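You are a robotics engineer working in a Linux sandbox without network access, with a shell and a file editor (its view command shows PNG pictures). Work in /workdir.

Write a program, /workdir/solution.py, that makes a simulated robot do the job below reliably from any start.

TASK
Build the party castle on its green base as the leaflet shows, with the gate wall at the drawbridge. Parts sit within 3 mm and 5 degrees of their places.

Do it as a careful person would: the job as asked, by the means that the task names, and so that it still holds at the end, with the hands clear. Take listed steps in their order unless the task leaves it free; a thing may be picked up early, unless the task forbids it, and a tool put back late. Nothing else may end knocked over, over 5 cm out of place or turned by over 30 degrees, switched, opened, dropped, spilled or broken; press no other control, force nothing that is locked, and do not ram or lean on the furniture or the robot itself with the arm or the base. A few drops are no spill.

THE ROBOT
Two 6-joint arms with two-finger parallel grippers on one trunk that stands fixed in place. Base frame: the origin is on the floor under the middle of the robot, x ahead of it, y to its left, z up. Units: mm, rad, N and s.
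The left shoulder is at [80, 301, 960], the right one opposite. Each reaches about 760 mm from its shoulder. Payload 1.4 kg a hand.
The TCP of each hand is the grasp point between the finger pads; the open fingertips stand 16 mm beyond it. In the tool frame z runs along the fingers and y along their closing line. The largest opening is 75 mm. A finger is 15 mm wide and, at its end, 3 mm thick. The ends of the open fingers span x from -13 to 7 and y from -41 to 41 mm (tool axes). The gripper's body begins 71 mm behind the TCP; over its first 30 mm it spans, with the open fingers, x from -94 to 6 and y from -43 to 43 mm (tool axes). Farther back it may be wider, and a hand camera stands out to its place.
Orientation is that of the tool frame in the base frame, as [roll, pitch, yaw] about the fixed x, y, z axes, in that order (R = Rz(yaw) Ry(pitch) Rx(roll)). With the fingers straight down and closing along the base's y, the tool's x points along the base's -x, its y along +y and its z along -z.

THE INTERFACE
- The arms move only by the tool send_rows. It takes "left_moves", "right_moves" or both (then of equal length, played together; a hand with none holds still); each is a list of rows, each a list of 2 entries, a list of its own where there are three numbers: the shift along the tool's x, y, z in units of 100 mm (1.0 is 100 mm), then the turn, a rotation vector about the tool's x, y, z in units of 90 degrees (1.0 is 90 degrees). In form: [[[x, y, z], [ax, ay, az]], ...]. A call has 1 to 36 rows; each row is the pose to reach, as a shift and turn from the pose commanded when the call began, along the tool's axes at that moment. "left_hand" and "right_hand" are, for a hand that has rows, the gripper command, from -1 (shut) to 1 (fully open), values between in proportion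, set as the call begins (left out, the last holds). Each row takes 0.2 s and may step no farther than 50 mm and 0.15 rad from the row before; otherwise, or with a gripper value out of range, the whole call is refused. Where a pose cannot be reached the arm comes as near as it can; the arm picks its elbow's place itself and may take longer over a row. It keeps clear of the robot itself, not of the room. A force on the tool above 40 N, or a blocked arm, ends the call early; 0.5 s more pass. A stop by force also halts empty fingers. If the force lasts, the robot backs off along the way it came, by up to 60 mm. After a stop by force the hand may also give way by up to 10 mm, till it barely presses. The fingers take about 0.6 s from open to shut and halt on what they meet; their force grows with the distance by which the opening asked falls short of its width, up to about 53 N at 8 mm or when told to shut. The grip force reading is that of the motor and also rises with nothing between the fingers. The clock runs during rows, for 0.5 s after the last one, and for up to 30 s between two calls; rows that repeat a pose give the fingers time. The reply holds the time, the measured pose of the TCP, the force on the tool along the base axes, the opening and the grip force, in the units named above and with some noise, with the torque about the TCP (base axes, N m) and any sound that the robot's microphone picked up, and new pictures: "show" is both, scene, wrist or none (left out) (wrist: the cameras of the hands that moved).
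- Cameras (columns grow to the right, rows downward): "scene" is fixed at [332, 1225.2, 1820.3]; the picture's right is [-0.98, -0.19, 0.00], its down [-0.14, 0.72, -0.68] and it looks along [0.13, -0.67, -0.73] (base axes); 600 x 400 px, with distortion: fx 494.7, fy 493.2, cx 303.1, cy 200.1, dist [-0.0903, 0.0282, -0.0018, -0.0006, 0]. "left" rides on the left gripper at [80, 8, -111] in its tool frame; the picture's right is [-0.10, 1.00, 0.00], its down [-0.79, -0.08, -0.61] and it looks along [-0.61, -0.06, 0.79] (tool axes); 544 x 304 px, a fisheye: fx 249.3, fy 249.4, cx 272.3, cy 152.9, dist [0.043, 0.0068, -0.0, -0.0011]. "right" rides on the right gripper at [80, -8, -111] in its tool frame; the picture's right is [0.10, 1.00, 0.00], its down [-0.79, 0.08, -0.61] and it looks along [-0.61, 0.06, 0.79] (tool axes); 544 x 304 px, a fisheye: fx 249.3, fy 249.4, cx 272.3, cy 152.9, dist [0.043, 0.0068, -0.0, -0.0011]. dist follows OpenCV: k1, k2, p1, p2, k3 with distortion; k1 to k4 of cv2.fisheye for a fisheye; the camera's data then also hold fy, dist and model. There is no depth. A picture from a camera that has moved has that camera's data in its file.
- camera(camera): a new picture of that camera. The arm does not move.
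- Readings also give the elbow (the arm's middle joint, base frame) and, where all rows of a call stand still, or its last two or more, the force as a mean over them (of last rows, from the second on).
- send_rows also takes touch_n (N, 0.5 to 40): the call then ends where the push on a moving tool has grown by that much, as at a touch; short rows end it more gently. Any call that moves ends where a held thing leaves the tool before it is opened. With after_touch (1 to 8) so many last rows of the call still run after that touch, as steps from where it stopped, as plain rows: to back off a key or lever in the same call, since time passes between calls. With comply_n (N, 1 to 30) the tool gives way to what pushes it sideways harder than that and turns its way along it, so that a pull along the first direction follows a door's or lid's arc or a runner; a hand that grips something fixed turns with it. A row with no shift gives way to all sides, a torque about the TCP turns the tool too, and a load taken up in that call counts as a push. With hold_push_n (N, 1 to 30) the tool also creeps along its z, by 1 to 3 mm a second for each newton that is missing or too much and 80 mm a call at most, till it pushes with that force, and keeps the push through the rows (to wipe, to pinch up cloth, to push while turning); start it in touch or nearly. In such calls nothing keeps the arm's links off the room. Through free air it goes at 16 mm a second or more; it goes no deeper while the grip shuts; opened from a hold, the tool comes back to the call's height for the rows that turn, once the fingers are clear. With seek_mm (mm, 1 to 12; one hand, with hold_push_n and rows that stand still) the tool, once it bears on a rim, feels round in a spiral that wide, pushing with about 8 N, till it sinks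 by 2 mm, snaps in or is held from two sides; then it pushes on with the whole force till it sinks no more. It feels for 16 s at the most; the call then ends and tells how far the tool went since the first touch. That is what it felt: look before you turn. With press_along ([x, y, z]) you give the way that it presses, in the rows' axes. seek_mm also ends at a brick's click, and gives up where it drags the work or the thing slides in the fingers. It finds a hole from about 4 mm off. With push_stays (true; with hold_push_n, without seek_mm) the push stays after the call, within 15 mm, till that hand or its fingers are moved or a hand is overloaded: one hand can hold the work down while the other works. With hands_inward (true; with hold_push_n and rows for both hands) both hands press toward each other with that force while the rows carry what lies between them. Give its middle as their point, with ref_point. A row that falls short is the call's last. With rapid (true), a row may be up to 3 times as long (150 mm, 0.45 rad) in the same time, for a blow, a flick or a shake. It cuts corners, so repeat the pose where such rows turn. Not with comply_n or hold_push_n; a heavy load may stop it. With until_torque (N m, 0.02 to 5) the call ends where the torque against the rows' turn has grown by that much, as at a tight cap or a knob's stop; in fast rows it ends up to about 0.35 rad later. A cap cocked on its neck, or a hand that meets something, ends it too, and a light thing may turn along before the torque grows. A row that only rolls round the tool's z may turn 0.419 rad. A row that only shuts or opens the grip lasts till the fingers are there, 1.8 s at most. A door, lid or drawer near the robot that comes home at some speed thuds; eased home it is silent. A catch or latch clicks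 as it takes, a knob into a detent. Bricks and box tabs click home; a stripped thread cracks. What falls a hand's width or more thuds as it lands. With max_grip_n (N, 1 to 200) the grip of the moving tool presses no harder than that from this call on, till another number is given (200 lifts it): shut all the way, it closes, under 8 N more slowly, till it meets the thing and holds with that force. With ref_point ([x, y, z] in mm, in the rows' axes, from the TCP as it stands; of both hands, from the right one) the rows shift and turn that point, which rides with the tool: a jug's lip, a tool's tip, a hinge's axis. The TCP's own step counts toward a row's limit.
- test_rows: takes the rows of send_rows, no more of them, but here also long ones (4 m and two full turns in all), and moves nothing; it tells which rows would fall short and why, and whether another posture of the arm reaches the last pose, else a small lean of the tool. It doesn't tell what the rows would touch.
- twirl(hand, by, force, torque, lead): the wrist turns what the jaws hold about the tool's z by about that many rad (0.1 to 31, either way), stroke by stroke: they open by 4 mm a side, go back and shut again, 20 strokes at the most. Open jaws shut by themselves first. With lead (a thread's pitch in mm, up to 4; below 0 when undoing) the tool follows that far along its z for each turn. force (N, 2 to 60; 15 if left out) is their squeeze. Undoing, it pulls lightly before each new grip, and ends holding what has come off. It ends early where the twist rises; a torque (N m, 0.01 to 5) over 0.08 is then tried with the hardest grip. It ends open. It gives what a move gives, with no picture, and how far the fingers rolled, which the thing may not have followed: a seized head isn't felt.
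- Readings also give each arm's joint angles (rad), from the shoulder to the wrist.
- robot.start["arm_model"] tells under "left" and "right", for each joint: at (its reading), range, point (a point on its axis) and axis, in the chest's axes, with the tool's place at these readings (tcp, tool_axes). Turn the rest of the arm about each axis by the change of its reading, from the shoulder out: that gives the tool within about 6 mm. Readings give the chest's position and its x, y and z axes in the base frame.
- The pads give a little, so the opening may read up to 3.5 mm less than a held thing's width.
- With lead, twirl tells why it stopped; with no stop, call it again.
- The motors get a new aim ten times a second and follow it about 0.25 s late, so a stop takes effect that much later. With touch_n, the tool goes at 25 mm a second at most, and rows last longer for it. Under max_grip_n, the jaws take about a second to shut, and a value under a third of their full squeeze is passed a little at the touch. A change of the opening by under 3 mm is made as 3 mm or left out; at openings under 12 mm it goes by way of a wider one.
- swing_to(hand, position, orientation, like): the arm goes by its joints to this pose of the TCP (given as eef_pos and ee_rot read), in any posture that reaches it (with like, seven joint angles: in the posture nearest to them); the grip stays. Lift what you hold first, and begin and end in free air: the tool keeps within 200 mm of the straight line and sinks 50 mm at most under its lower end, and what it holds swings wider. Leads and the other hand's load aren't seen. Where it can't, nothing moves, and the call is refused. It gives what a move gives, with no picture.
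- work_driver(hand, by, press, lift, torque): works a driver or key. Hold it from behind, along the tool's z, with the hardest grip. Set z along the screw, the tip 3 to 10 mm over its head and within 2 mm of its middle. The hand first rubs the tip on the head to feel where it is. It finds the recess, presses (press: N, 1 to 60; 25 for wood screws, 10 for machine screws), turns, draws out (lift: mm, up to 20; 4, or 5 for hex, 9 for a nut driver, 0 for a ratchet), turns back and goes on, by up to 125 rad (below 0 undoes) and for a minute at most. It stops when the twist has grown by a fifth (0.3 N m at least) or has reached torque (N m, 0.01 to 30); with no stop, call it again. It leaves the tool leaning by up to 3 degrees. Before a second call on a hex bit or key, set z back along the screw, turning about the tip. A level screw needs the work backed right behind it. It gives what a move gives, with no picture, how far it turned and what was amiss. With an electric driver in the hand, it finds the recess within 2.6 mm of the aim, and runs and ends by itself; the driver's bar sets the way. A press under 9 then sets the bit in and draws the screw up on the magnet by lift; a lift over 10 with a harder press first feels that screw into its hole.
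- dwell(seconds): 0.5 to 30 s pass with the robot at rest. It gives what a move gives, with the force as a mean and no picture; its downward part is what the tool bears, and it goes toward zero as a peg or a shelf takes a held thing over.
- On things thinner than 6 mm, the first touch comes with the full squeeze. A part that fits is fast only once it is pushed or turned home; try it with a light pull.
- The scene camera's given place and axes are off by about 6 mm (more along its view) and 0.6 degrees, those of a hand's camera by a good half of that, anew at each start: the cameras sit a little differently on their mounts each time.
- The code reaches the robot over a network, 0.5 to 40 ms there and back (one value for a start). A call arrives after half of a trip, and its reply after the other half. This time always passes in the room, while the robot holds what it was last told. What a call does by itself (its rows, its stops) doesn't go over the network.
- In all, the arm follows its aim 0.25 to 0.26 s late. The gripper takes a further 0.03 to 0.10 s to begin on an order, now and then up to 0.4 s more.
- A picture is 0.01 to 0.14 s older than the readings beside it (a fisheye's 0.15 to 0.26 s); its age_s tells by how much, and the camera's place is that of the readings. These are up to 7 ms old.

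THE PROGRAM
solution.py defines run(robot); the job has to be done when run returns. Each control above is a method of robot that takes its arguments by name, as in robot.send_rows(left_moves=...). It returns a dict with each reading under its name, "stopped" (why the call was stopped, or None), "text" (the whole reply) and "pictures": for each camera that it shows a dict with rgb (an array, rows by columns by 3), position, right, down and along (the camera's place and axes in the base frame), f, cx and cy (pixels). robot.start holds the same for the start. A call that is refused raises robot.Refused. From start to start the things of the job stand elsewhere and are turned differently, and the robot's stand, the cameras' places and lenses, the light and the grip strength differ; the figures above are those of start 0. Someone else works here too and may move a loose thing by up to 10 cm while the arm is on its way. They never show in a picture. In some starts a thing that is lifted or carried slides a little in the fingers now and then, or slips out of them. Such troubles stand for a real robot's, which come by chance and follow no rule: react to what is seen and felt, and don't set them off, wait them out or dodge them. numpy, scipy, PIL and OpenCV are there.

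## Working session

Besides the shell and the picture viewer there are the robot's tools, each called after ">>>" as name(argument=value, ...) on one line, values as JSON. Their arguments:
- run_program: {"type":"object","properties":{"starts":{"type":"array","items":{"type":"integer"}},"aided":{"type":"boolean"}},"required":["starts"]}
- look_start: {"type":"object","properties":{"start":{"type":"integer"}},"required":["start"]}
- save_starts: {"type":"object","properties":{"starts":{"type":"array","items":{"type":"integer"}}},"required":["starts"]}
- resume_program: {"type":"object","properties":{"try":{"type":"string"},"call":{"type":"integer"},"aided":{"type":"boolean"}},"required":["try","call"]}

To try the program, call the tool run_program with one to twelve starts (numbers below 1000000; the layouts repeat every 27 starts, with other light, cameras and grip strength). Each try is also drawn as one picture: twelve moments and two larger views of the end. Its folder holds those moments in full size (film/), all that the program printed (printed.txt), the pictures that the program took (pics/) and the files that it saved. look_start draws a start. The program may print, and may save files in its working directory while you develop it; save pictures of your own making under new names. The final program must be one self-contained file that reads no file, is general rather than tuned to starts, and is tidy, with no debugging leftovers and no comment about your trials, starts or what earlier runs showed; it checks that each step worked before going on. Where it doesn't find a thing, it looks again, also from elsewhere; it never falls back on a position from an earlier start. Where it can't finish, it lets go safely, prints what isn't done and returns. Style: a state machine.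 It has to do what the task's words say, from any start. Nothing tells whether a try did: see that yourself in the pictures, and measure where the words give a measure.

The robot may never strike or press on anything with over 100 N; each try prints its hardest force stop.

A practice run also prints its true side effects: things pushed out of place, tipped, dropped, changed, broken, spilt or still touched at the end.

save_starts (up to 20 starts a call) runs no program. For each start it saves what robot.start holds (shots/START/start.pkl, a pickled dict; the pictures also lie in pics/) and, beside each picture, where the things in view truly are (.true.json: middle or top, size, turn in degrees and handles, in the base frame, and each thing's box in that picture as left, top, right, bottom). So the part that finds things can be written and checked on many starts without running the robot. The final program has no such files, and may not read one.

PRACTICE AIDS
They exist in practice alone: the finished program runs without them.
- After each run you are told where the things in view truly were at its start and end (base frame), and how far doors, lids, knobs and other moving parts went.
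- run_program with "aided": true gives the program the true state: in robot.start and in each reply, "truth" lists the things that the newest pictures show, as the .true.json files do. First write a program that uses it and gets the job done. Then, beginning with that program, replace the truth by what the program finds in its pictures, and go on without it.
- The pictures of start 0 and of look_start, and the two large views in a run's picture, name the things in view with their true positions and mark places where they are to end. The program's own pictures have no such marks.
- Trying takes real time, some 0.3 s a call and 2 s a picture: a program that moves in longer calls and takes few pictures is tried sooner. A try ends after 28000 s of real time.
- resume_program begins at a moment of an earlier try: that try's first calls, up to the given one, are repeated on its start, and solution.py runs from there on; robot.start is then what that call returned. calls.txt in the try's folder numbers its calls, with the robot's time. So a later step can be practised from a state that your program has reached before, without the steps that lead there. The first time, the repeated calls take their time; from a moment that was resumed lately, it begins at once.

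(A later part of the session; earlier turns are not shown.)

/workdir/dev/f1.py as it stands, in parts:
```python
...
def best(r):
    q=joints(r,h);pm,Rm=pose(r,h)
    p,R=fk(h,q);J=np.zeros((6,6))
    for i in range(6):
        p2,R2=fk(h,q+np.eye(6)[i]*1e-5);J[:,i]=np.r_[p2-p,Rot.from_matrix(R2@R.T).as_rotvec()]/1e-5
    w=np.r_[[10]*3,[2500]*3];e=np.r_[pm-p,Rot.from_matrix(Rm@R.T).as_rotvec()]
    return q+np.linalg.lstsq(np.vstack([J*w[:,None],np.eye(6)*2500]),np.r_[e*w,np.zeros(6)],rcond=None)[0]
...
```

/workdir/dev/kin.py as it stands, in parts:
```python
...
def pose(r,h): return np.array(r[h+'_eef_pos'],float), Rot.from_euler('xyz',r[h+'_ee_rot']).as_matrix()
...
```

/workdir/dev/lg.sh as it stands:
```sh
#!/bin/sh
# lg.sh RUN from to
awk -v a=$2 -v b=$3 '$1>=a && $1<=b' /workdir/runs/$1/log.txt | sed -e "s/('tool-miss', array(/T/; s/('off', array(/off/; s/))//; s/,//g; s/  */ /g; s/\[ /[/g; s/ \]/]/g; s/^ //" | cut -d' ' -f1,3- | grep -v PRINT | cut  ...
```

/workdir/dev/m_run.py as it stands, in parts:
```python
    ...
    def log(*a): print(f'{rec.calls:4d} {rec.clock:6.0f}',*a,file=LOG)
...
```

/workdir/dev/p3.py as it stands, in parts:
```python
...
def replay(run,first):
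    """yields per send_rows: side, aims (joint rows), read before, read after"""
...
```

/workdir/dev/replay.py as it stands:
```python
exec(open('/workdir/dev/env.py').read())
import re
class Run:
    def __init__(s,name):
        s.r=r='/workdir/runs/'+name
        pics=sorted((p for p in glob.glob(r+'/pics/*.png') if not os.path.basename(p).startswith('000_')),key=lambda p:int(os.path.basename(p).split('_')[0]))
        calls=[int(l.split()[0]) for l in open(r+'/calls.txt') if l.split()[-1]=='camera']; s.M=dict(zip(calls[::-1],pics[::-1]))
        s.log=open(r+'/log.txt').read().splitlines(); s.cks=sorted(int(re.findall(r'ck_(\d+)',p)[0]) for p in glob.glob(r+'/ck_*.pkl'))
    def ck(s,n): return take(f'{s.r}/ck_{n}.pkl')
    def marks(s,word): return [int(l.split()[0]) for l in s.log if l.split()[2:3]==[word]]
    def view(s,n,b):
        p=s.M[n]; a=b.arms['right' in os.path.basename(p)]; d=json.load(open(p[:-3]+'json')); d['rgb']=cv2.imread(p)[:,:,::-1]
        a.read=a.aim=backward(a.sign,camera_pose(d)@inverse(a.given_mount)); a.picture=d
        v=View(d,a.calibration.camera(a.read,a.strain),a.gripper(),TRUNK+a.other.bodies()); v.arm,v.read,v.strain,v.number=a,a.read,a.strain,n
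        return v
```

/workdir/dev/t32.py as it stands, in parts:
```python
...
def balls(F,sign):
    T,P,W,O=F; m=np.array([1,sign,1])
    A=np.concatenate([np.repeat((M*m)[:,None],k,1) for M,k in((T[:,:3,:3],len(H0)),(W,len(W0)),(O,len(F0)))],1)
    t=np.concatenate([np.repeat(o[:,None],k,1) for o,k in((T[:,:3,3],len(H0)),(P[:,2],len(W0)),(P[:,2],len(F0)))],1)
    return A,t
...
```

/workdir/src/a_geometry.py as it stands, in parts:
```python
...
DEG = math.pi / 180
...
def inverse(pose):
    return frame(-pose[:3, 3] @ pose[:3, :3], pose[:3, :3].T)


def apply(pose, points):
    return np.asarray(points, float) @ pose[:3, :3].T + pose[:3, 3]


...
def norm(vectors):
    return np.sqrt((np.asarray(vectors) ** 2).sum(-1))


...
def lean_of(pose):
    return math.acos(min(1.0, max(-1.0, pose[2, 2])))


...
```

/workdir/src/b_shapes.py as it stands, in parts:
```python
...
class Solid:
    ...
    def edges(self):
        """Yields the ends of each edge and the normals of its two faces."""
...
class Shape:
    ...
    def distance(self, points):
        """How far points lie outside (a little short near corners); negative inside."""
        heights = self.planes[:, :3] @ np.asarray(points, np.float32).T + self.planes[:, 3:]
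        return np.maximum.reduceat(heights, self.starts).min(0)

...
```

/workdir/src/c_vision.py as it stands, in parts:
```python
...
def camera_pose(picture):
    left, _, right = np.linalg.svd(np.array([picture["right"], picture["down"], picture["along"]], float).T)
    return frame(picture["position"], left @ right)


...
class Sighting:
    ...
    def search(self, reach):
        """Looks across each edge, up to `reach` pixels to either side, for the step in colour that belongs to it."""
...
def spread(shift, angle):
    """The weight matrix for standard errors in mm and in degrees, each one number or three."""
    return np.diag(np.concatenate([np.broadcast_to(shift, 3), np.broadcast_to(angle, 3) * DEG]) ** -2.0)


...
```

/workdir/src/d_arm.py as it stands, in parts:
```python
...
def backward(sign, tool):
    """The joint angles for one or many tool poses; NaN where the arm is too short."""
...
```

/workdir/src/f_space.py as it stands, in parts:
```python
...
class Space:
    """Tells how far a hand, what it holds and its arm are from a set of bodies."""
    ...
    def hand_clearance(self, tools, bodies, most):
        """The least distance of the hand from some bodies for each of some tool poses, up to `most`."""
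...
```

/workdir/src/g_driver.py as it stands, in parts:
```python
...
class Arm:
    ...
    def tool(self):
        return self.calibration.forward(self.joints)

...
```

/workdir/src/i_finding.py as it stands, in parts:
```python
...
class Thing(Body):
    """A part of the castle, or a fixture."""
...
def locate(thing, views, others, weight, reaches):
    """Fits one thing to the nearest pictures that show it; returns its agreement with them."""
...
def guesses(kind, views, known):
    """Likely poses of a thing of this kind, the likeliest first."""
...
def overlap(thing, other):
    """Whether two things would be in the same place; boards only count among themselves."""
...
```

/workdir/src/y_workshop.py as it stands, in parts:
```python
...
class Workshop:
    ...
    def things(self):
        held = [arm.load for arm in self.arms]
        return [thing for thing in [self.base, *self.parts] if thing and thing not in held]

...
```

View /workdir/viz/a.png

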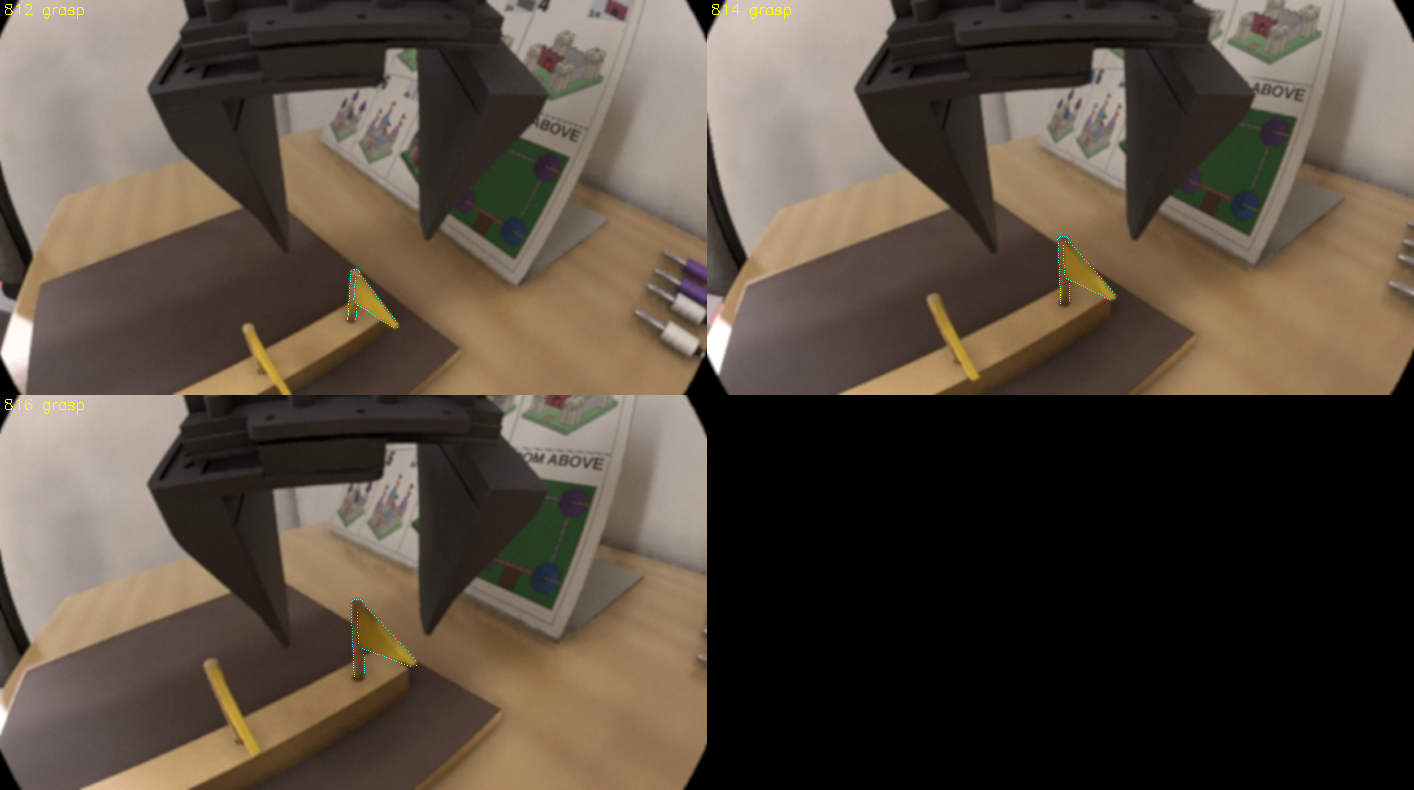

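```bash
cd /workdir && cat > dev/t82.py <<'EOF'
import glob,re,os,collections
rows=[]
for d in sorted(glob.glob('/workdir/runs/0*')):
    p=d+'/log.txt'
    if not os.path.exists(p): continue
    L=open(p).read().splitlines()
    if not L or int(L[0].split()[0])>5: continue
    n=0; slot=None; st=None
    for l in L:
        w=l.split()
        if len(w)>2 and w[2]=='->': slot=' '.join(w[3:6]); 
        if len(w)==3 and w[2].isupper(): st=w[2]; n+=st=='GRASP'
        if 'left the tool' in l or 'slipped out' in l or 'not held as' in l: rows.append((os.path.basename(d),n,st,slot,w[0],'DROP '+' '.join(w[3:8])))
        if len(w)>2 and w[2]=='SLID': rows.append((os.path.basename(d),n,st,slot,w[0],'slid '+re.sub(r'\s+',' ',l[l.index('['):l.index(']')+1])))
for r in rows:
    if int(r[0][:3])>=20 and 'DROP' in r[-1]: print(*r)
print(collections.Counter((re.findall('tower|wall|gate|roof|flag',r[3])[0]) for r in rows if 'slid' in r[-1]))
print(len({r[0] for r in rows}), len([d for d in glob.glob('/workdir/runs/0*') if int(os.path.basename(d)[:3])>=20]))
EOF
python3 dev/t82.py
```

```text
023_start13 1 CARRY front left tower 211 DROP stopped in row 6 (left
023_start13 1 CARRY front left tower 211 DROP carry: stopped in row 6
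026_start2 12 GRASP front left roof 617 DROP stopped in row 6 (left
026_start2 12 GRASP front left roof 617 DROP grasp: stopped in row 6
034_start141 8 GRASP left wall [ 435 DROP stopped in row 5 (left
034_start141 8 GRASP left wall [ 435 DROP grasp: stopped in row 5
034_start152 9 GRASP right wall [621 451 DROP stopped in row 5 (right
034_start152 9 GRASP right wall [621 451 DROP grasp: stopped in row 5
034_start153 16 GRASP back right flag 809 DROP stopped in row 5 (left
034_start153 16 GRASP back right flag 809 DROP grasp: stopped in row 5
038_start173 3 CARRY back left tower 201 DROP stopped in row 6 (left
038_start173 3 CARRY back left tower 201 DROP carry: stopped in row 6
039_start194 10 GRASP back right roof 536 DROP stopped in row 6 (right
039_start194 10 GRASP back right roof 536 DROP grasp: stopped in row 6
039_start194 11 GRASP back right roof 576 DROP stopped in row 6 (right
039_start194 11 GRASP back right roof 576 DROP grasp: stopped in row 6
053_start206 2 CARRY front right tower 173 DROP stopped in row 6 (left
053_start206 2 CARRY front right tower 173 DROP carry: stopped in row 6
053_start207 6 CARRY back left tower 304 DROP stopped in row 5 (left
053_start207 6 CARRY back left tower 304 DROP carry: stopped in row 5
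053_start222 3 CARRY front right tower 200 DROP stopped in row 5 (left
053_start222 3 CARRY front right tower 200 DROP carry: stopped in row 5
Counter({'tower': 59, 'flag': 32, 'wall': 27, 'roof': 10, 'gate': 3})
46 105
```

```bash
cd /workdir && cat dev/env.py; cat > dev/t83.py <<'EOF'
exec(open('/workdir/dev/replay.py').read())
R=Run('053_start206')
b=R.ck(191)
ns=[n for n in R.M if 191<n<=196 or 238<n<=254]
V={n:R.view(n,b) for n in sorted(ns)}
print([(n,np.int32(v.pose[:3,3]).tolist()) for n,v in V.items()])
ims=[cv2.resize(cv2.imread(R.M[n]),None,fx=1,fy=1)[::-1,::-1] for n in sorted(ns)][:9]
while len(ims)%3: ims.append(0*ims[0])
cv2.imwrite('/workdir/viz/a.png',np.vstack([np.hstack(ims[i:i+3]) for i in range(0,len(ims),3)]))
EOF
python3 dev/t83.py
```

```text
import glob,json
for _f in sorted(glob.glob(__import__('os').environ.get('SRC','/workdir/src')+'/[a-z]_*.py'))+['/workdir/dev/keep.py']: exec(compile(open(_f).read(),_f,'exec'),globals())
KIND={'castle base':'base','castle tower':'tower','castle wall':'wall','gate wall':'gate','castle flag':'flag'}
def truth(start):
    T={}
    for c in ['scene','left','right']:
        for t in json.load(open(f'/workdir/shots/{start%27}/pics/000_{c}.true.json'))['things']: T[(t['name'],tuple(t['centre']))]=t
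    for t in T.values(): t['kind']=KIND.get(t['name']) or ('blue roof' if t['centre'][1]>0 else 'purple roof')
    return sorted(T.values(),key=lambda t:(t['kind'],t['centre'][0]))
[(194, [516, 609, 1072]), (196, [512, 614, 1066]), (241, [535, 602, 1036]), (243, [497, 675, 1051]), (246, [522, 540, 1074]), (248, [458, 673, 1075]), (250, [493, 646, 1121]), (252, [500, 530, 1095]), (254, [577, 464, 1042])]
```

View /workdir/viz/a.png

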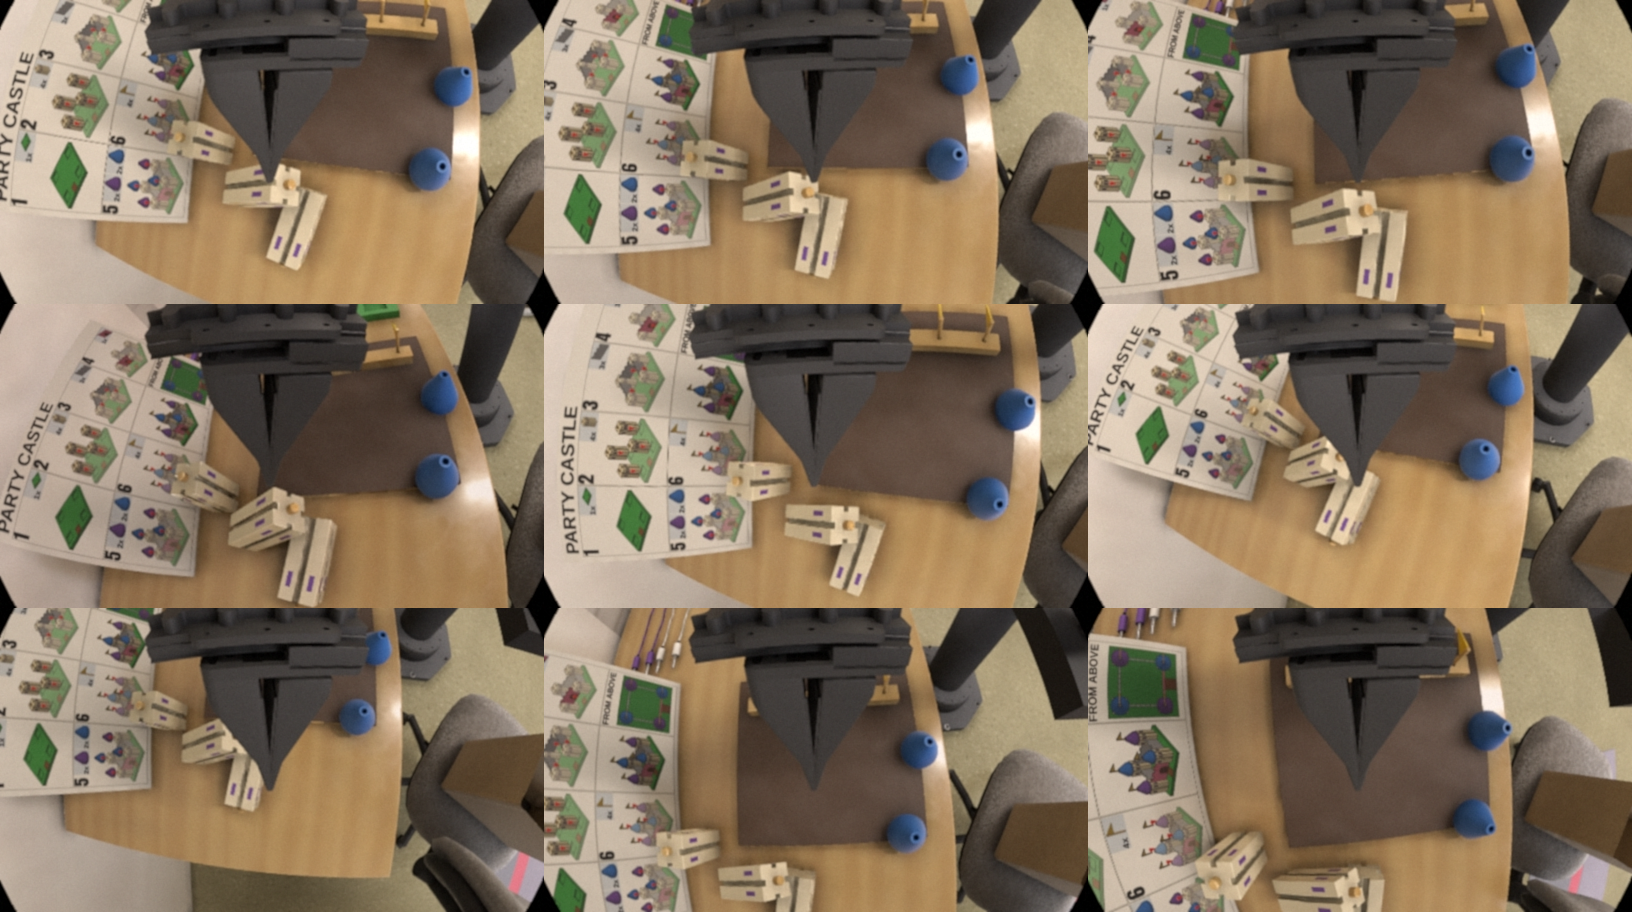

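```bash
cd /workdir && cat > dev/t83.py <<'EOF'
exec(open('/workdir/dev/replay.py').read())
R=Run('053_start206')
b=R.ck(191); b.arms[0].opening=0
for ns in ([194,196],[241,243],[241,243,246,248,250,252,254]):
    V=[R.view(n,b) for n in ns]; known=b.things()+b.fixtures
    G=guesses('tower',V,known); print(ns,len(G))
    for g in G[:14]:
        t=Thing('tower',g); o=any(overlap(t,x) for x in known); c=np.int32(t.centre); l=lean_of(g)/DEG
        r=locate(t,V,known,spread(8,10),(10,6,3,1.5))
        near=min(min(t.distance(apply(x.pose,0.7*x.shape.edges[::8,:3]+0.3*x.shape.centre)).min(),x.distance(apply(t.pose,0.7*t.shape.edges[::8,:3]+0.3*t.shape.centre)).min()) for x in known if x.kind=='tower')
        print('  ',c,round(l),o,'->',np.int32(t.centre),round(lean_of(t.pose)/DEG),np.round(r,2),any(overlap(t,x) for x in known),round(near,1))
EOF
python3 dev/t83.py
```

```text
[194, 196] 130
   [572 672 766] 78 True -> [574 674 746] 94 [32.4   0.97] True -15.8
   [572 673 756] 90 True -> [573 673 755] 85 [2.6 0.8] True -14.1
   [570 674 766] 78 True -> [574 674 746] 93 [34.2   0.97] True -15.4
   [574 671 756] 90 True -> [574 674 748] 95 [24.9  1. ] True -13.9
   [570 667 766] 105 True -> [575 676 748] 98 [207.8   0.8] True -14.7
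   [788 666 783] 55 True -> [771 660 805] 54 [75.4   0.19] False 10.4
   [582 714 766] 105 True -> [582 721 751] 110 [82.8   0.46] True -14.8
   [606 621 766] 78 True -> [599 621 778] 75 [68.2   0.29] True -9.6
   [791 663 783] 55 True -> [776 660 804] 47 [95.    0.22] False 17.6
   [790 676 793] 25 True -> [792 678 792] 20 [77.5   0.19] True 47.1
   [735 577 766] 105 True -> [729 582 773] 97 [48.7   0.63] True -14.4
   [733 581 766] 105 True -> [729 582 773] 97 [55.9   0.66] True -14.5
   [570 677 783] 55 True -> [575 675 748] 90 [123.1    0.89] True -14.8
   [578 717 766] 105 True -> [582 721 754] 113 [33.4   0.34] True -14.0
[241, 243] 159
   [571 676 766] 78 True -> [576 674 748] 91 [179.7    0.83] True -15.5
   [572 672 766] 78 True -> [576 674 748] 91 [183.7    0.83] True -15.7
   [573 672 756] 90 True -> [576 674 748] 91 [176.7    0.82] True -15.6
   [575 672 756] 90 True -> [576 674 748] 91 [178.7    0.83] True -15.7
   [788 664 783] 55 True -> [780 661 795] 54 [86.    0.21] True 17.6
   [572 667 766] 105 True -> [575 673 750] 92 [242.7    0.87] True -15.5
   [789 673 793] 25 True -> [797 676 786] 22 [72.7   0.19] True 46.2
   [783 491 783] 55 True -> [760 501 802] 34 [78.4   0.21] False 19.2
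   [582 712 756] 90 True -> [583 713 746] 90 [112.     0.85] True -15.0
   [572 665 766] 105 True -> [575 673 749] 91 [243.3    0.87] True -15.5
   [581 711 756] 90 True -> [583 713 746] 90 [112.     0.85] True -15.0
   [581 715 766] 105 True -> [582 715 752] 97 [114.5   0.9] True -15.3
   [786 493 783] 55 True -> [759 507 805] 39 [52.1   0.14] False 18.2
   [824 441 766] 105 True -> [819 452 765] 108 [31.8   0.53] True 64.3
[241, 243, 246, 248, 250, 252, 254] 518
   [571 676 766] 78 True -> [575 674 748] 90 [302.4    0.72] True -15.3
   [793 664 783] 55 True -> [787 662 791] 55 [357.7    0.21] True 19.8
   [573 672 756] 90 True -> [575 673 748] 91 [747.7    0.78] True -15.3
   [572 672 766] 78 True -> [575 674 747] 90 [331.9    0.66] True -14.6
   [573 672 756] 90 True -> [575 674 747] 91 [705.7    0.76] True -15.0
   [571 675 766] 78 True -> [575 674 747] 90 [325.5    0.67] True -14.8
   [572 670 756] 90 True -> [575 674 748] 90 [503.9    0.69] True -15.4
   [568 676 766] 78 True -> [575 674 747] 90 [476.8    0.77] True -14.7
   [574 671 756] 90 True -> [575 674 747] 91 [705.1    0.77] True -15.1
   [575 672 756] 90 True -> [575 673 748] 91 [754.     0.78] True -15.3
   [788 664 783] 55 True -> [781 660 796] 57 [319.5   0.2] True 14.1
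   [570 668 766] 78 True -> [575 674 748] 90 [256.4    0.67] True -15.2
   [787 662 783] 55 True -> [781 660 794] 55 [308.7    0.19] True 18.1
   [793 664 783] 55 True -> [784 660 794] 58 [338.6    0.21] True 15.8
```

```bash
cd /workdir && cat > dev/t83.py <<'EOF'
exec(open('/workdir/dev/replay.py').read())
R=Run('053_start206')
b=R.ck(191); b.arms[0].opening=0
for ns in ([194,196],[241,243],[241,243,246,248,250,252,254]):
    V=[R.view(n,b) for n in ns]; known=b.things()+b.fixtures
    G=guesses('tower',V,known); print(ns,len(G)); k=0
    for i,g in enumerate(G):
        t=Thing('tower',g)
        if norm(t.centre-[632,626,778])>30: continue
        k+=1
        if k>9: break
        o=[x.kind for x in known if overlap(t,x)]; c=np.int32(t.centre); l=lean_of(g)/DEG
        r=locate(t,V,known,spread(8,10),(10,6,3,1.5))
        near=min(min(t.distance(apply(x.pose,0.7*x.shape.edges[::8,:3]+0.3*x.shape.centre)).min(),x.distance(apply(t.pose,0.7*t.shape.edges[::8,:3]+0.3*t.shape.centre)).min()) for x in known if x.kind=='tower')
        print('  ',i,c,round(l),o,'->',np.int32(t.centre),round(lean_of(t.pose)/DEG),np.round(r,2),any(overlap(t,x) for x in known),round(near,1))
EOF
python3 dev/t83.py
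```

```text
[194, 196] 130
   7 [606 621 766] 78 ['tower'] -> [599 621 778] 75 [68.2   0.29] True -9.6
   16 [608 619 766] 78 ['tower'] -> [599 619 778] 79 [76.8   0.33] True -7.9
   18 [650 623 766] 105 [] -> [637 628 784] 93 [110.1    0.47] True 2.0
   20 [652 621 766] 105 ['tower'] -> [639 630 780] 95 [104.6    0.46] True 1.3
   35 [616 621 783] 55 ['tower'] -> [622 626 775] 59 [241.8    0.98] True 0.6
   40 [619 619 783] 55 [] -> [622 626 775] 59 [234.5    0.98] True 0.6
   49 [621 622 793] 25 ['tower'] -> [618 622 803] 24 [70.3  0.3] True -4.8
   57 [624 619 793] 25 ['tower'] -> [617 617 813] 21 [69.    0.33] True -1.7
   60 [609 621 783] 55 ['tower'] -> [603 621 803] 45 [78.2  0.3] True -7.9
[241, 243] 159
   16 [607 621 766] 78 ['tower'] -> [604 623 778] 65 [69.5   0.23] True -15.9
   20 [619 621 783] 55 [] -> [624 625 774] 59 [290.5    0.96] True 0.8
   25 [618 620 783] 55 [] -> [624 625 774] 59 [291.9    0.96] True 0.8
   44 [655 614 766] 105 ['tower'] -> [655 611 765] 96 [58.    0.21] True -4.3
   52 [650 623 766] 105 [] -> [652 628 781] 115 [59.7   0.19] False 10.9
   55 [610 616 766] 78 ['tower'] -> [604 621 784] 61 [62.9   0.25] True -11.9
   62 [623 620 793] 25 ['tower'] -> [623 620 797] 29 [69.    0.27] True -3.0
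   64 [623 623 793] 25 ['tower'] -> [622 621 795] 28 [60.5   0.22] True -5.4
   66 [611 621 783] 55 ['tower'] -> [611 623 793] 52 [78.6   0.24] True -7.9
[241, 243, 246, 248, 250, 252, 254] 518
   43 [608 625 766] 78 ['tower'] -> [606 624 774] 83 [326.     0.27] True -10.7
   45 [604 623 766] 78 ['tower'] -> [602 624 774] 80 [336.1    0.26] True -9.7
   48 [607 621 766] 78 ['tower'] -> [604 623 776] 74 [418.1    0.31] True -12.2
   70 [619 619 783] 55 [] -> [623 625 775] 59 [1587.9     0.92] True 0.9
   77 [619 621 783] 55 [] -> [623 625 775] 59 [1589.3     0.92] True 1.0
   82 [618 619 783] 55 [] -> [623 625 775] 59 [1586.9     0.92] True 0.9
   87 [618 620 783] 55 [] -> [623 625 775] 59 [1585.2     0.92] True 0.9
   88 [606 627 766] 78 ['tower'] -> [604 625 772] 85 [319.1    0.26] True -10.1
   111 [616 620 783] 55 ['tower'] -> [623 625 775] 59 [1583.9     0.92] True 1.0
```

```bash
cd /workdir && dev/lg.sh 053_start222 850 1100 175 | grep -vE "shake|miss \[|castle base" | head -70
```

```text
850 ABSENT front left flag 1:76/2:63 [0.7 -0.9 0.2 -3.4 -2.7 -137.1] true [-24 -50 2] L24 Y156
850 ABSENT front left flag 2:79/4:63 [1.4 -1. 1. -5.6 -0.9 -138.7] true [-26 -50 1] L24 Y158
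850 CHOOSE
850 INSPECT
866 seen None 48:54/21:38/137:180/95:122 true [-7 -3 0] L0 Y-0
866 seen back left tower 7:7/121:170/50:64/87:92 [-0. -0. 0.1 0. -0. 0.] true [-7 -3 0] L0 Y-0
866 seen front left tower 98:153/0:0/154:210/78:79 [0. 0.2 -0. -0.2 -0.1 -0.4] true [-7 -4 0] L0 Y0
866 seen front right tower 118:123/100:106/270:274/17:30 [0.1 0.3 -0.2 -0.2 -0.2 -0.6] true [-7 -4 0] L0 Y-1
866 seen back right tower 72:72/214:227/211:231/108:140 [0.2 -0.4 -0.2 0. 0.1 0.2] true [-8 -3 0] L0 Y-0
866 seen back wall 0:0/12:24/18:39/44:47 [0. 0.1 -0. 0.3 0.1 0.5] true [-8 -3 0] L0 Y-1
866 seen right wall 42:47/43:56/56:62/79:80 [-0.3 -0. 0. 0. -0.1 0.5] true [-8 -3 0] L0 Y-1
866 seen left wall 43:55/17:25/13:15/75:76 [0.5 -0.2 0.2 0.2 0.2 0.3] true [-6 -4 0] L0 Y-0
866 seen gate 24:40/0:0/32:50/36:51 [-0.3 0.2 0. -0.2 -0.4 -0.1] true [-7 -3 0] L0 Y-0
866 seen front left roof 29:73/11:38/18:75/29:78 [0.7 -0.9 0.2 0.4 0.4 -0.] true [-5 -13 6] L21
866 seen back left roof 58:65/62:62/22:23/42:42 [0.4 0.1 0. 0. 0.7 -0.1] true [-8 -4 0] L0
866 seen front right roof 73:78/57:64/69:78/30:38 [-0.6 0.5 0.2 -0.5 -0.4 -0.1] true [-7 -4 0] L0
866 seen back right roof 77:93/63:63/77:89/50:57 [-0.4 -0.4 0.3 0.5 -0.1 -0.1] true [-7 -3 0] L0
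866 seen back left flag 35:40/65:96/47:80/0:0 [2.5 -0.3 0.6 0.3 -2.7 -0.9] true [-9 -4 0] L4 Y1
866 ABSENT front left flag 0:97/0:103/0:50/0:109 [1.1 -1. 0.8 -5.2 -0.9 -138.7] true [-26 -50 1] L24 Y158
866 seen front right flag 83:104/65:98/70:105/57:101 [0.2 0.7 0.6 -0.1 -2.8 5.2] true [138 3 1] L24 Y14
866 seen None 48:54/21:38/138:178/94:122 true [-7 -3 0] L0 Y-0
866 seen back left tower 7:7/121:170/50:64/87:92 [-0. -0. 0.1 0. -0.1 0.] true [-7 -3 0] L0 Y-0
866 seen front left tower 98:153/0:0/153:209/78:80 [0. 0.2 -0. -0.3 -0.1 -0.5] true [-7 -4 0] L0 Y0
866 seen front right tower 120:125/99:106/270:274/18:31 [0.1 0.4 -0.2 -0.2 -0.2 -0.6] true [-7 -4 0] L0 Y-1
866 seen back right tower 72:72/213:227/211:231/109:140 [0.2 -0.4 -0.2 0. 0.1 0.2] true [-8 -3 0] L0 Y-0
866 seen back wall 0:0/12:24/18:39/43:47 [0.1 0.1 -0. 0.3 0.2 0.5] true [-8 -3 0] L0 Y-1
866 seen right wall 42:47/44:56/55:62/79:80 [-0.4 -0. -0. 0. -0.1 0.5] true [-8 -3 0] L0 Y-1
866 seen left wall 43:55/17:25/13:15/74:76 [0.5 -0.2 0.2 0.2 0.2 0.3] true [-7 -4 0] L0 Y-0
866 seen gate 23:40/0:0/32:50/36:51 [-0.3 0.2 0.1 -0.2 -0.4 -0.] true [-7 -3 0] L0 Y-0
866 seen front left roof 28:74/9:36/17:73/30:76 [0.7 -0.9 0.2 0.2 0.3 -0.] true [-5 -13 6] L21
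866 seen back left roof 58:66/62:62/22:23/42:42 [0.4 0.2 0.1 0. 0.7 -0.1] true [-8 -4 0] L0
866 seen front right roof 73:78/57:64/69:78/31:39 [-0.7 0.5 0.2 -0.5 -0.4 -0.1] true [-7 -4 0] L0
866 seen back right roof 74:93/63:63/77:89/50:57 [-0.4 -0.4 0.3 0.6 -0. -0.1] true [-7 -3 0] L0
866 seen back left flag 36:40/66:96/46:81/0:0 [2.5 -0.3 0.6 0.2 -2.6 -0.9] true [-9 -4 0] L4 Y1
866 ABSENT front left flag 6:103/0:51/10:66/6:92 [1. -1.2 -0.4 4.7 -5. 72.] true [-13 -16 3] L24 Y-53
866 seen front right flag 81:104/65:98/72:105/55:101 [0.3 0.7 0.6 -0.4 -2.8 5.4] true [138 2 1] L24 Y13
866 CHOOSE
866 TAKE_STOCK
871 found [('leaflet' [741 443]) ('rack' [495 -258]) ('stand' [487 343])] missing {'flag': 1}
885 found flag[509 239 772]L13 [('leaflet' [741 443]) ('rack' [495 -258]) ('stand' [487 343])] missing {}
885 CHOOSE
885 -> front left flag [525 251 771] left pinch [2. 0. 50.] tilt 30 in part 30 skew 24 open 53.0 rest None cpu 1
885 APPROACH
890 GRASP
890 confirm flag True [-4.7 -5.2 -0.6 4.9 -3.3 -0.9] 23:40 T[45.2 -109.3 179. -18.3 -14.6 -3.9] true [-8 1 -2] L9 Y-18
892 confirm flag None [0. 0. 0. 0. 0. 0.] 17:27/12:23 T[-5.6 -17. 52.6 -0.1 -0.4 -0.] true [-8 1 -2] L9 Y-18
894 confirm flag True [4. 2.4 0.5 2.5 -2.4 -10.7] 18:36/17:23/25:33 T[-1.5 -8.1 21.3 -2.5 1.9 10.5] true [-8 -1 -1] L9 Y-8
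896 confirm flag True [-2. 0.6 -1.9 1.1 1.3 0.7] 12:24/13:19/11:27/25:33 T[-1. -1.7 -0.4 -1.2 -1. -1.1] true [-6 -1 1] L9 Y-8
902 trim F [3.8 -0.6 -0.9]
903 grip 0 -> 4.1 F [0.9 -1. 0.3]
905 grip 0 -> 4.1 F [0.4 -0.3 -1.7] sag -1.3
905 CHOOSE
905 CARRY
906 POST_OBSERVER
909 LINE_UP
911 hold [4.7 0.9 -0.8 -0.6 4.7 1.] 48:48/60:71 4.1 true [-8 -5 1] L5 Y1
925 dip F [-3.3 1.8 1.5]
927 PUSH_HOME
930 ABSENT front left roof 7:76/10:80 [0.9 -0.5 -0.2 0.3 0.3 0.2] true [1 -15 6] L23
930 TROUBLE the castle is not as it was
930 RECOVER
933 CHOOSE
933 INSPECT
946 seen None 152:200/70:104/75:101/72:129 true [-6 -2 0] L0 Y0
946 seen back left tower 55:76/0:0/148:191/157:226 [0.1 -0.2 -0.1 -0. 0.3 -0.3] true [-6 -2 0] L0 Y0
946 seen front left tower 150:210/50:95/84:84/52:88 [-0. 0.3 0. -0.3 0.1 -0.2] true [-6 -2 0] L0 Y0
946 seen front right tower 259:275/193:225/0:0/0:0 [0.1 0.3 -0.1 0. -0.1 -0.5] true [-6 -2 0] L0 Y-0
946 seen back right tower 210:231/174:175/109:123/172:176 [0.3 -0.2 -0. 0. 0.1 0.1] true [-6 -2 0] L0 Y0
946 seen back wall 21:37/0:0/74:78/43:50 [-0.2 -0.1 0.1 -0.2 -0. 0.4] true [-7 -2 0] L0 Y-0
946 seen right wall 56:64/50:53/35:37/0:0 [0.1 0. 0.1 0.2 -0.7 0.7] true [-6 -2 0] L0 Y-1
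```

```bash
cd /workdir && cat > dev/t84.py <<'EOF'
import glob,re,os,collections,numpy as np
D=collections.defaultdict(list)
for p in sorted(glob.glob('/workdir/runs/0[3-9]*/log.txt')):
    for l in open(p):
        m=re.search(r' seen (\D*?) ?((?:\d+:\d+/?)+) ',l)
        if m:
            k=(re.findall('tower|wall|gate|roof|flag|None',m[1]) or ['?'])[0]; a=np.array([x.split(':') for x in m[2].split('/')],int).sum(0)
            D[k].append((round((a[0]+14)/max(1,a[1]),2),int(a[1]),p.split('/')[3],l.split()[0],re.findall(r'L\d+',l)))
for k,v in D.items(): print(k,len(v),sorted(v)[:7])
EOF
python3 dev/t84.py | cut -c1-420
```

```text
None 65 [(np.float64(0.61), 434, '039_start196', '410', ['L0']), (np.float64(0.62), 385, '039_start156', '419', ['L0']), (np.float64(0.63), 580, '039_start156', '668', ['L0']), (np.float64(0.67), 368, '039_start201', '853', ['L0']), (np.float64(0.72), 108, '039_start181', '852', ['L0']), (np.float64(0.72), 534, '053_start222', '946', ['L0']), (np.float64(0.74), 163, '034_start150', '825', ['L0'])]
tower 243 [(np.float64(0.56), 195, '031_start89', '942', ['L0']), (np.float64(0.56), 313, '031_start89', '1007', ['L0']), (np.float64(0.56), 654, '031_start89', '568', ['L0']), (np.float64(0.57), 457, '031_start81', '963', ['L0']), (np.float64(0.58), 340, '039_start193', '846', ['L0']), (np.float64(0.61), 299, '031_start81', '963', ['L0']), (np.float64(0.62), 670, '031_start89', '1007', ['L0'])]
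wall 172 [(np.float64(0.52), 164, '039_start156', '419', ['L90']), (np.float64(0.74), 112, '034_start153', '1066', ['L0']), (np.float64(0.74), 129, '034_start153', '827', ['L0']), (np.float64(0.75), 53, '038_start184', '874', ['L0']), (np.float64(0.76), 172, '039_start192', '941', ['L0']), (np.float64(0.77), 57, '039_start152', '908', ['L0']), (np.float64(0.77), 90, '039_start152', '908', ['L0'])]
gate 55 [(np.float64(0.59), 158, '034_start141', '919', ['L0']), (np.float64(0.64), 163, '053_start222', '1014', ['L0']), (np.float64(0.74), 141, '053_start222', '866', ['L0']), (np.float64(0.75), 141, '053_start222', '866', ['L0']), (np.float64(0.79), 149, '038_start175', '758', ['L0']), (np.float64(0.79), 263, '039_start201', '853', ['L0']), (np.float64(0.81), 108, '038_start172', '822', ['L0'])]
roof 205 [(np.float64(0.35), 254, '053_start222', '946', ['L22']), (np.float64(0.36), 268, '053_start222', '983', ['L22']), (np.float64(0.38), 259, '053_start222', '866', ['L21']), (np.float64(0.38), 264, '053_start222', '866', ['L21']), (np.float64(0.85), 239, '038_start175', '758', ['L0']), (np.float64(0.86), 249, '038_start175', '758', ['L0']), (np.float64(0.87), 153, '038_start172', '822', ['L0'])]
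flag 183 [(np.float64(0.34), 272, '034_start153', '827', ['L4']), (np.float64(0.44), 223, '034_start153', '1066', ['L4']), (np.float64(0.45), 262, '034_start149', '948', ['L4']), (np.float64(0.45), 321, '034_start153', '1066', ['L4']), (np.float64(0.49), 304, '039_start192', '941', ['L4']), (np.float64(0.53), 292, '034_start149', '948', ['L4']), (np.float64(0.62), 362, '039_start192', '941', ['L4'])]
```

```bash
cd /workdir && cat dev/t44.py; cat dev/ed.py; ls cks cks4 | tr '\n' ' '; sed -n 110,163p src/f_space.py
```

```text
exec(open('/workdir/dev/env.py').read())
N=int(sys.argv[2]) if len(sys.argv)>2 else 4
for s in eval(sys.argv[1]):
    b=take(f'cks/{s}.pkl'); out=[]; t=time.time()
    for a in b.arms: a.read=a.aim=a.parked.copy()
    if s==6 and b.missing(): b.parts.append(Thing('tower',standing(323,590,730,53*DEG)))
    b.fence_in(); b.unchecked=[]
    c0=cheapest; seen=[]
    for step in range(30):
        if len(b.placed)>=N: break
        b.take=None; keep(b,''+f'/tmp/tmp{os.getpid()}.pkl'+''); last=take(''+f'/tmp/tmp{os.getpid()}.pkl'+''); r=b.choose()
        if r!=b.approach: out.append('STUCK'); keep(take(f'cks/{s}.pkl') if 0 else last,'viz/stuck.pkl'); break
        k=b.take; T=k.pose@k.tool; p=b.part; lying=lean_of(p.pose)>.5
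        pk=b.ways_to_take(p); key=[q for q,v in pk.details.items() if v.grasp is k.grasp and v.arm is k.arm][0]
        tag=f"{p.kind[0].upper()}{k.arm.side[0].upper()}{pk.costs[key]:.0f}"
        if lying or b.rest is not None or k.skew: tag+=f"({'lie' if lying else ''}{np.int32(p.centre[:2])} ax{math.atan2(p.pose[1,2],p.pose[0,2])/DEG*lying:.0f} h{k.grasp.pinch[2]:.0f} t{math.acos(-T[2,2])/DEG:.0f}/{math.acos(-k.grasp.tool[2,2])/DEG:.0f} s{k.skew/DEG:.0f})"
        if b.rest is None: p.pose=b.base.pose@b.slot.pose; p.stance=b.slot.pose; b.placed[b.slot]=p
        else: p.pose=b.rest; tag+='>'
        out.append(tag)
    print(s,' '.join(o for o in out if len(o)>3),'%.0fs'%(time.time()-t),flush=True)
# ed.py: helper for exact replacements
def sub(path,*pairs):
    p='/workdir/'+path; s=open(p).read()
    for a,b in zip(pairs[::2],pairs[1::2]):
        assert s.count(a)==1,(path,s.count(a),a[:70]); s=s.replace(a,b)
    open(p,'w').write(s)
def between(path,a,b,new):
    p='/workdir/'+path; s=open(p).read(); assert s.count(a)==1,(s.count(a),a); i=s.index(a); j=s.index(b,i+len(a)) if b else len(s)
    open(p,'w').write(s[:i]+new+s[j:])
cks: 0.pkl 1.pkl 10.pkl 11.pkl 12.pkl 13.pkl 14.pkl 15.pkl 16.pkl 17.pkl 18.pkl 19.pkl 2.pkl 20.pkl 21.pkl 22.pkl 23.pkl 24.pkl 25.pkl 26.pkl 3.pkl 4.pkl 5.pkl 6.pkl 7.pkl 8.pkl 9.pkl  cks4: 0.pkl 1.pkl 10.pkl 11.pkl 12.pkl 13.pkl 14.pkl 15.pkl 16.pkl 17.pkl 18.pkl 19.pkl 20.pkl 21.pkl 22.pkl 23.pkl 24.pkl 25.pkl 26.pkl 3.pkl 4.pkl 5.pkl 6.pkl 7.pkl 8.pkl 9.pkl 

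def stride(postures, start):
    """A rough measure of the way from `start` to each posture, in mm."""
    return norm((postures - start) * [450, 450, 350, 280, 250, 250])


def route(space, start, goal, chance):
    """A path between two postures and its clearances, or None; it may begin and end close to things.
    Ways with room for a part that has slid in the fingers are tried first."""
    sign, calibration = space.arm.sign, space.arm.calibration
    first, last = space.clearance([start, goal], 2 * ROOMY)
    limits = (np.min([start, goal, LOWEST + calibration.offsets + 0.03], 0), np.max([start, goal, HIGHEST + calibration.offsets - 0.03], 0))

    def raised(posture, height):
        return posture - np.array([0, 1.0, 0.25, -0.6, 0, 0]) * height / 450

    def drawn_in(posture):
        return np.concatenate([posture[:1], space.arm.parked[1:4], posture[4:]])

    ends = calibration.forward(np.array([start, goal]))
    lowest = (space.centres @ ends[:, 2, :3].T + ends[:, 2, 3] - space.radii[:, None]).min(0)
    wanted = np.maximum(CRUISE - lowest, 0) * (norm(ends[0, :2, 3] - ends[1, :2, 3]) > 120)
    heights = sorted(itertools.product((0, 45, 100, 170), repeat=2), key=lambda pair: abs(pair - 1.15 * wanted).sum())
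    detours = [[raised(start, up), raised(goal, down)] for up, down in heights]
    tries = [(vias, 2 * ROOMY, 0.3) for vias in detours]
    detours += [[raised(start, up), drawn_in(start), drawn_in(goal), raised(goal, up)] for up in (60, 150)]
    detours += [[via + chance.normal(0, 0.05 + k % 250 / 600, 6) for via in detours[chance.integers(1, len(detours))]]
                for k in range(750)]
    tries += [(vias, np.interp(k, (250, 750), (ROOMY, ROOMY / 2)), 0.12) for k, vias in enumerate(detours)]
    for vias, room, slope in tries:
        path = filled(sign, [start, *np.clip(vias, *limits), goal], 14)
        gone = travel(sign, path)
        needed = np.minimum(room, np.minimum(first + slope * gone, last + slope * (gone[-1] - gone))) - 1.5
        if (space.clearance(path[2::5], room) >= needed[2::5]).all() if len(path) > 2 else True:
            clearances = space.clearance(path, 2 * ROOMY)
            if (clearances >= needed).all():
                return path, clearances
    return None


def lookouts(arm, target, nearest, farthest, chance, count=4000):
    """Random postures that have a point in clear view above the fingers, and the camera's place in each."""
    mount = arm.calibration.mount
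    bearing = math.atan2(*(target - hub(arm.sign))[1::-1])
    axes = tool_axes(bearing + chance.uniform(-2, 2, count), chance.uniform(-45, 65, count) * DEG)
    axes = axes @ turns(0, chance.uniform(-0.5, 0.5, count))
    spots = unit(np.column_stack([chance.uniform(-0.55, 0.55, count), chance.uniform(-0.45, -0.1, count), np.ones(count)]))
    eyes = target - (axes @ mount[:3, :3] @ spots[..., None])[..., 0] * chance.uniform(nearest, farthest, (count, 1))
    tools = np.tile(np.eye(4), (count, 1, 1))
    tools[:, :3, :3], tools[:, :3, 3] = axes, eyes - axes @ mount[:3, 3]
    postures = arm.calibration.backward(tools)
    kept = (arm.calibration.leeway(postures) > 0.08) & (eyes[:, 2] > target[2])
    return postures[kept], eyes[kept]
```

```bash
cd /workdir && cat > dev/t85.py <<'EOF'
exec(open('/workdir/dev/replay.py').read())
# near misses of the hand's back, from the postures of the pictures
for d in sorted(glob.glob('/workdir/runs/'+sys.argv[1]+'*')):
    R=Run(os.path.basename(d)); out=[]
    st={}
    for l in R.log:
        w=l.split()
        if len(w)==3 and w[2].isupper(): st[int(w[0])]=w[2]
    for c0,c1 in zip(R.cks,R.cks[1:]):
        b=R.ck(c0); nxt=R.ck(c1); best={}
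        part=min(b.parts,key=lambda p:norm(p.centre-nxt.part.centre)) if 0 else None
        for n,p in R.M.items():
            if not c0<n<=c1: continue
            a=b.arms['right' in os.path.basename(p)]; dd=json.load(open(p[:-3]+'json'))
            a.read=a.aim=backward(a.sign,camera_pose(dd)@inverse(a.given_mount))
            S=Space(a,[],40); back=S.centres[:,2]<-72; S.balls,S.centres,S.radii=S.balls[back],S.centres[back],S.radii[back]
            for i,t in enumerate(b.things()):
                if t.distance(a.tool[None,:3,3])[0]<30: continue
                c=S.hand_clearance(a.tool[None],[t],20)[0]
                if c<best.get('c',7): best=dict(c=c,n=n,k=t.kind,pl=t in b.placed.values(),s=st[max(k for k in st if k<n)])
        if best: out.append(f"{best['n']}:{best['s'][:4]}:{'P-' if best['pl'] else ''}{best['k'].split()[-1]}:{best['c']:.0f}")
    print(os.path.basename(d),*out,flush=True)
EOF
python3 dev/t85.py 053; python3 dev/t85.py 039
```

```text
053_start206 395:SET_:flag:5 443:PUSH:base:3
053_start207 500:PUSH:P-tower:6 543:PUSH:P-tower:5
053_start210
053_start211 427:PUSH:P-tower:4
053_start214 110:GRAS:tower:5 405:PUSH:P-tower:6
053_start217 528:PUSH:P-tower:7 923:GRAS:P-tower:3
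053_start218 561:GRAS:flag:1 604:GRAS:P-roof:5 684:GRAS:P-roof:5
053_start220 334:PUSH:P-tower:6 448:PUSH:P-tower:3
053_start221
053_start222 816:GRAS:P-roof:-5
053_start223
053_start227 660:GRAS:P-flag:7 705:GRAS:P-roof:2 778:GRAS:P-wall:6
039_start152 378:PUSH:P-tower:6 394:GRAS:P-tower:6 424:PUSH:P-tower:7 756:PUSH:P-roof:6
039_start156 545:GRAS:P-tower:6
039_start160 109:GRAS:tower:6 361:PUSH:P-tower:7 725:GRAS:P-tower:6
039_start173 608:PUSH:P-roof:4 620:GRAS:P-roof:-4
039_start181 392:PUSH:P-tower:5 783:GRAS:P-tower:-1
039_start189 602:PUSH:P-tower:5 638:PUSH:P-tower:6 696:GRAS:P-tower:6
039_start192
039_start193 321:PUSH:P-tower:4 405:PUSH:P-tower:7 562:GRAS:flag:6
039_start194
039_start196 365:PUSH:P-tower:5 993:GRAS:tower:-1 1351:LINE:tower:0 1468:LINE:tower:-1
039_start197 307:LINE:flag:7
039_start201 424:PUSH:P-tower:7 642:GRAS:P-roof:3 786:GRAS:P-flag:4
```

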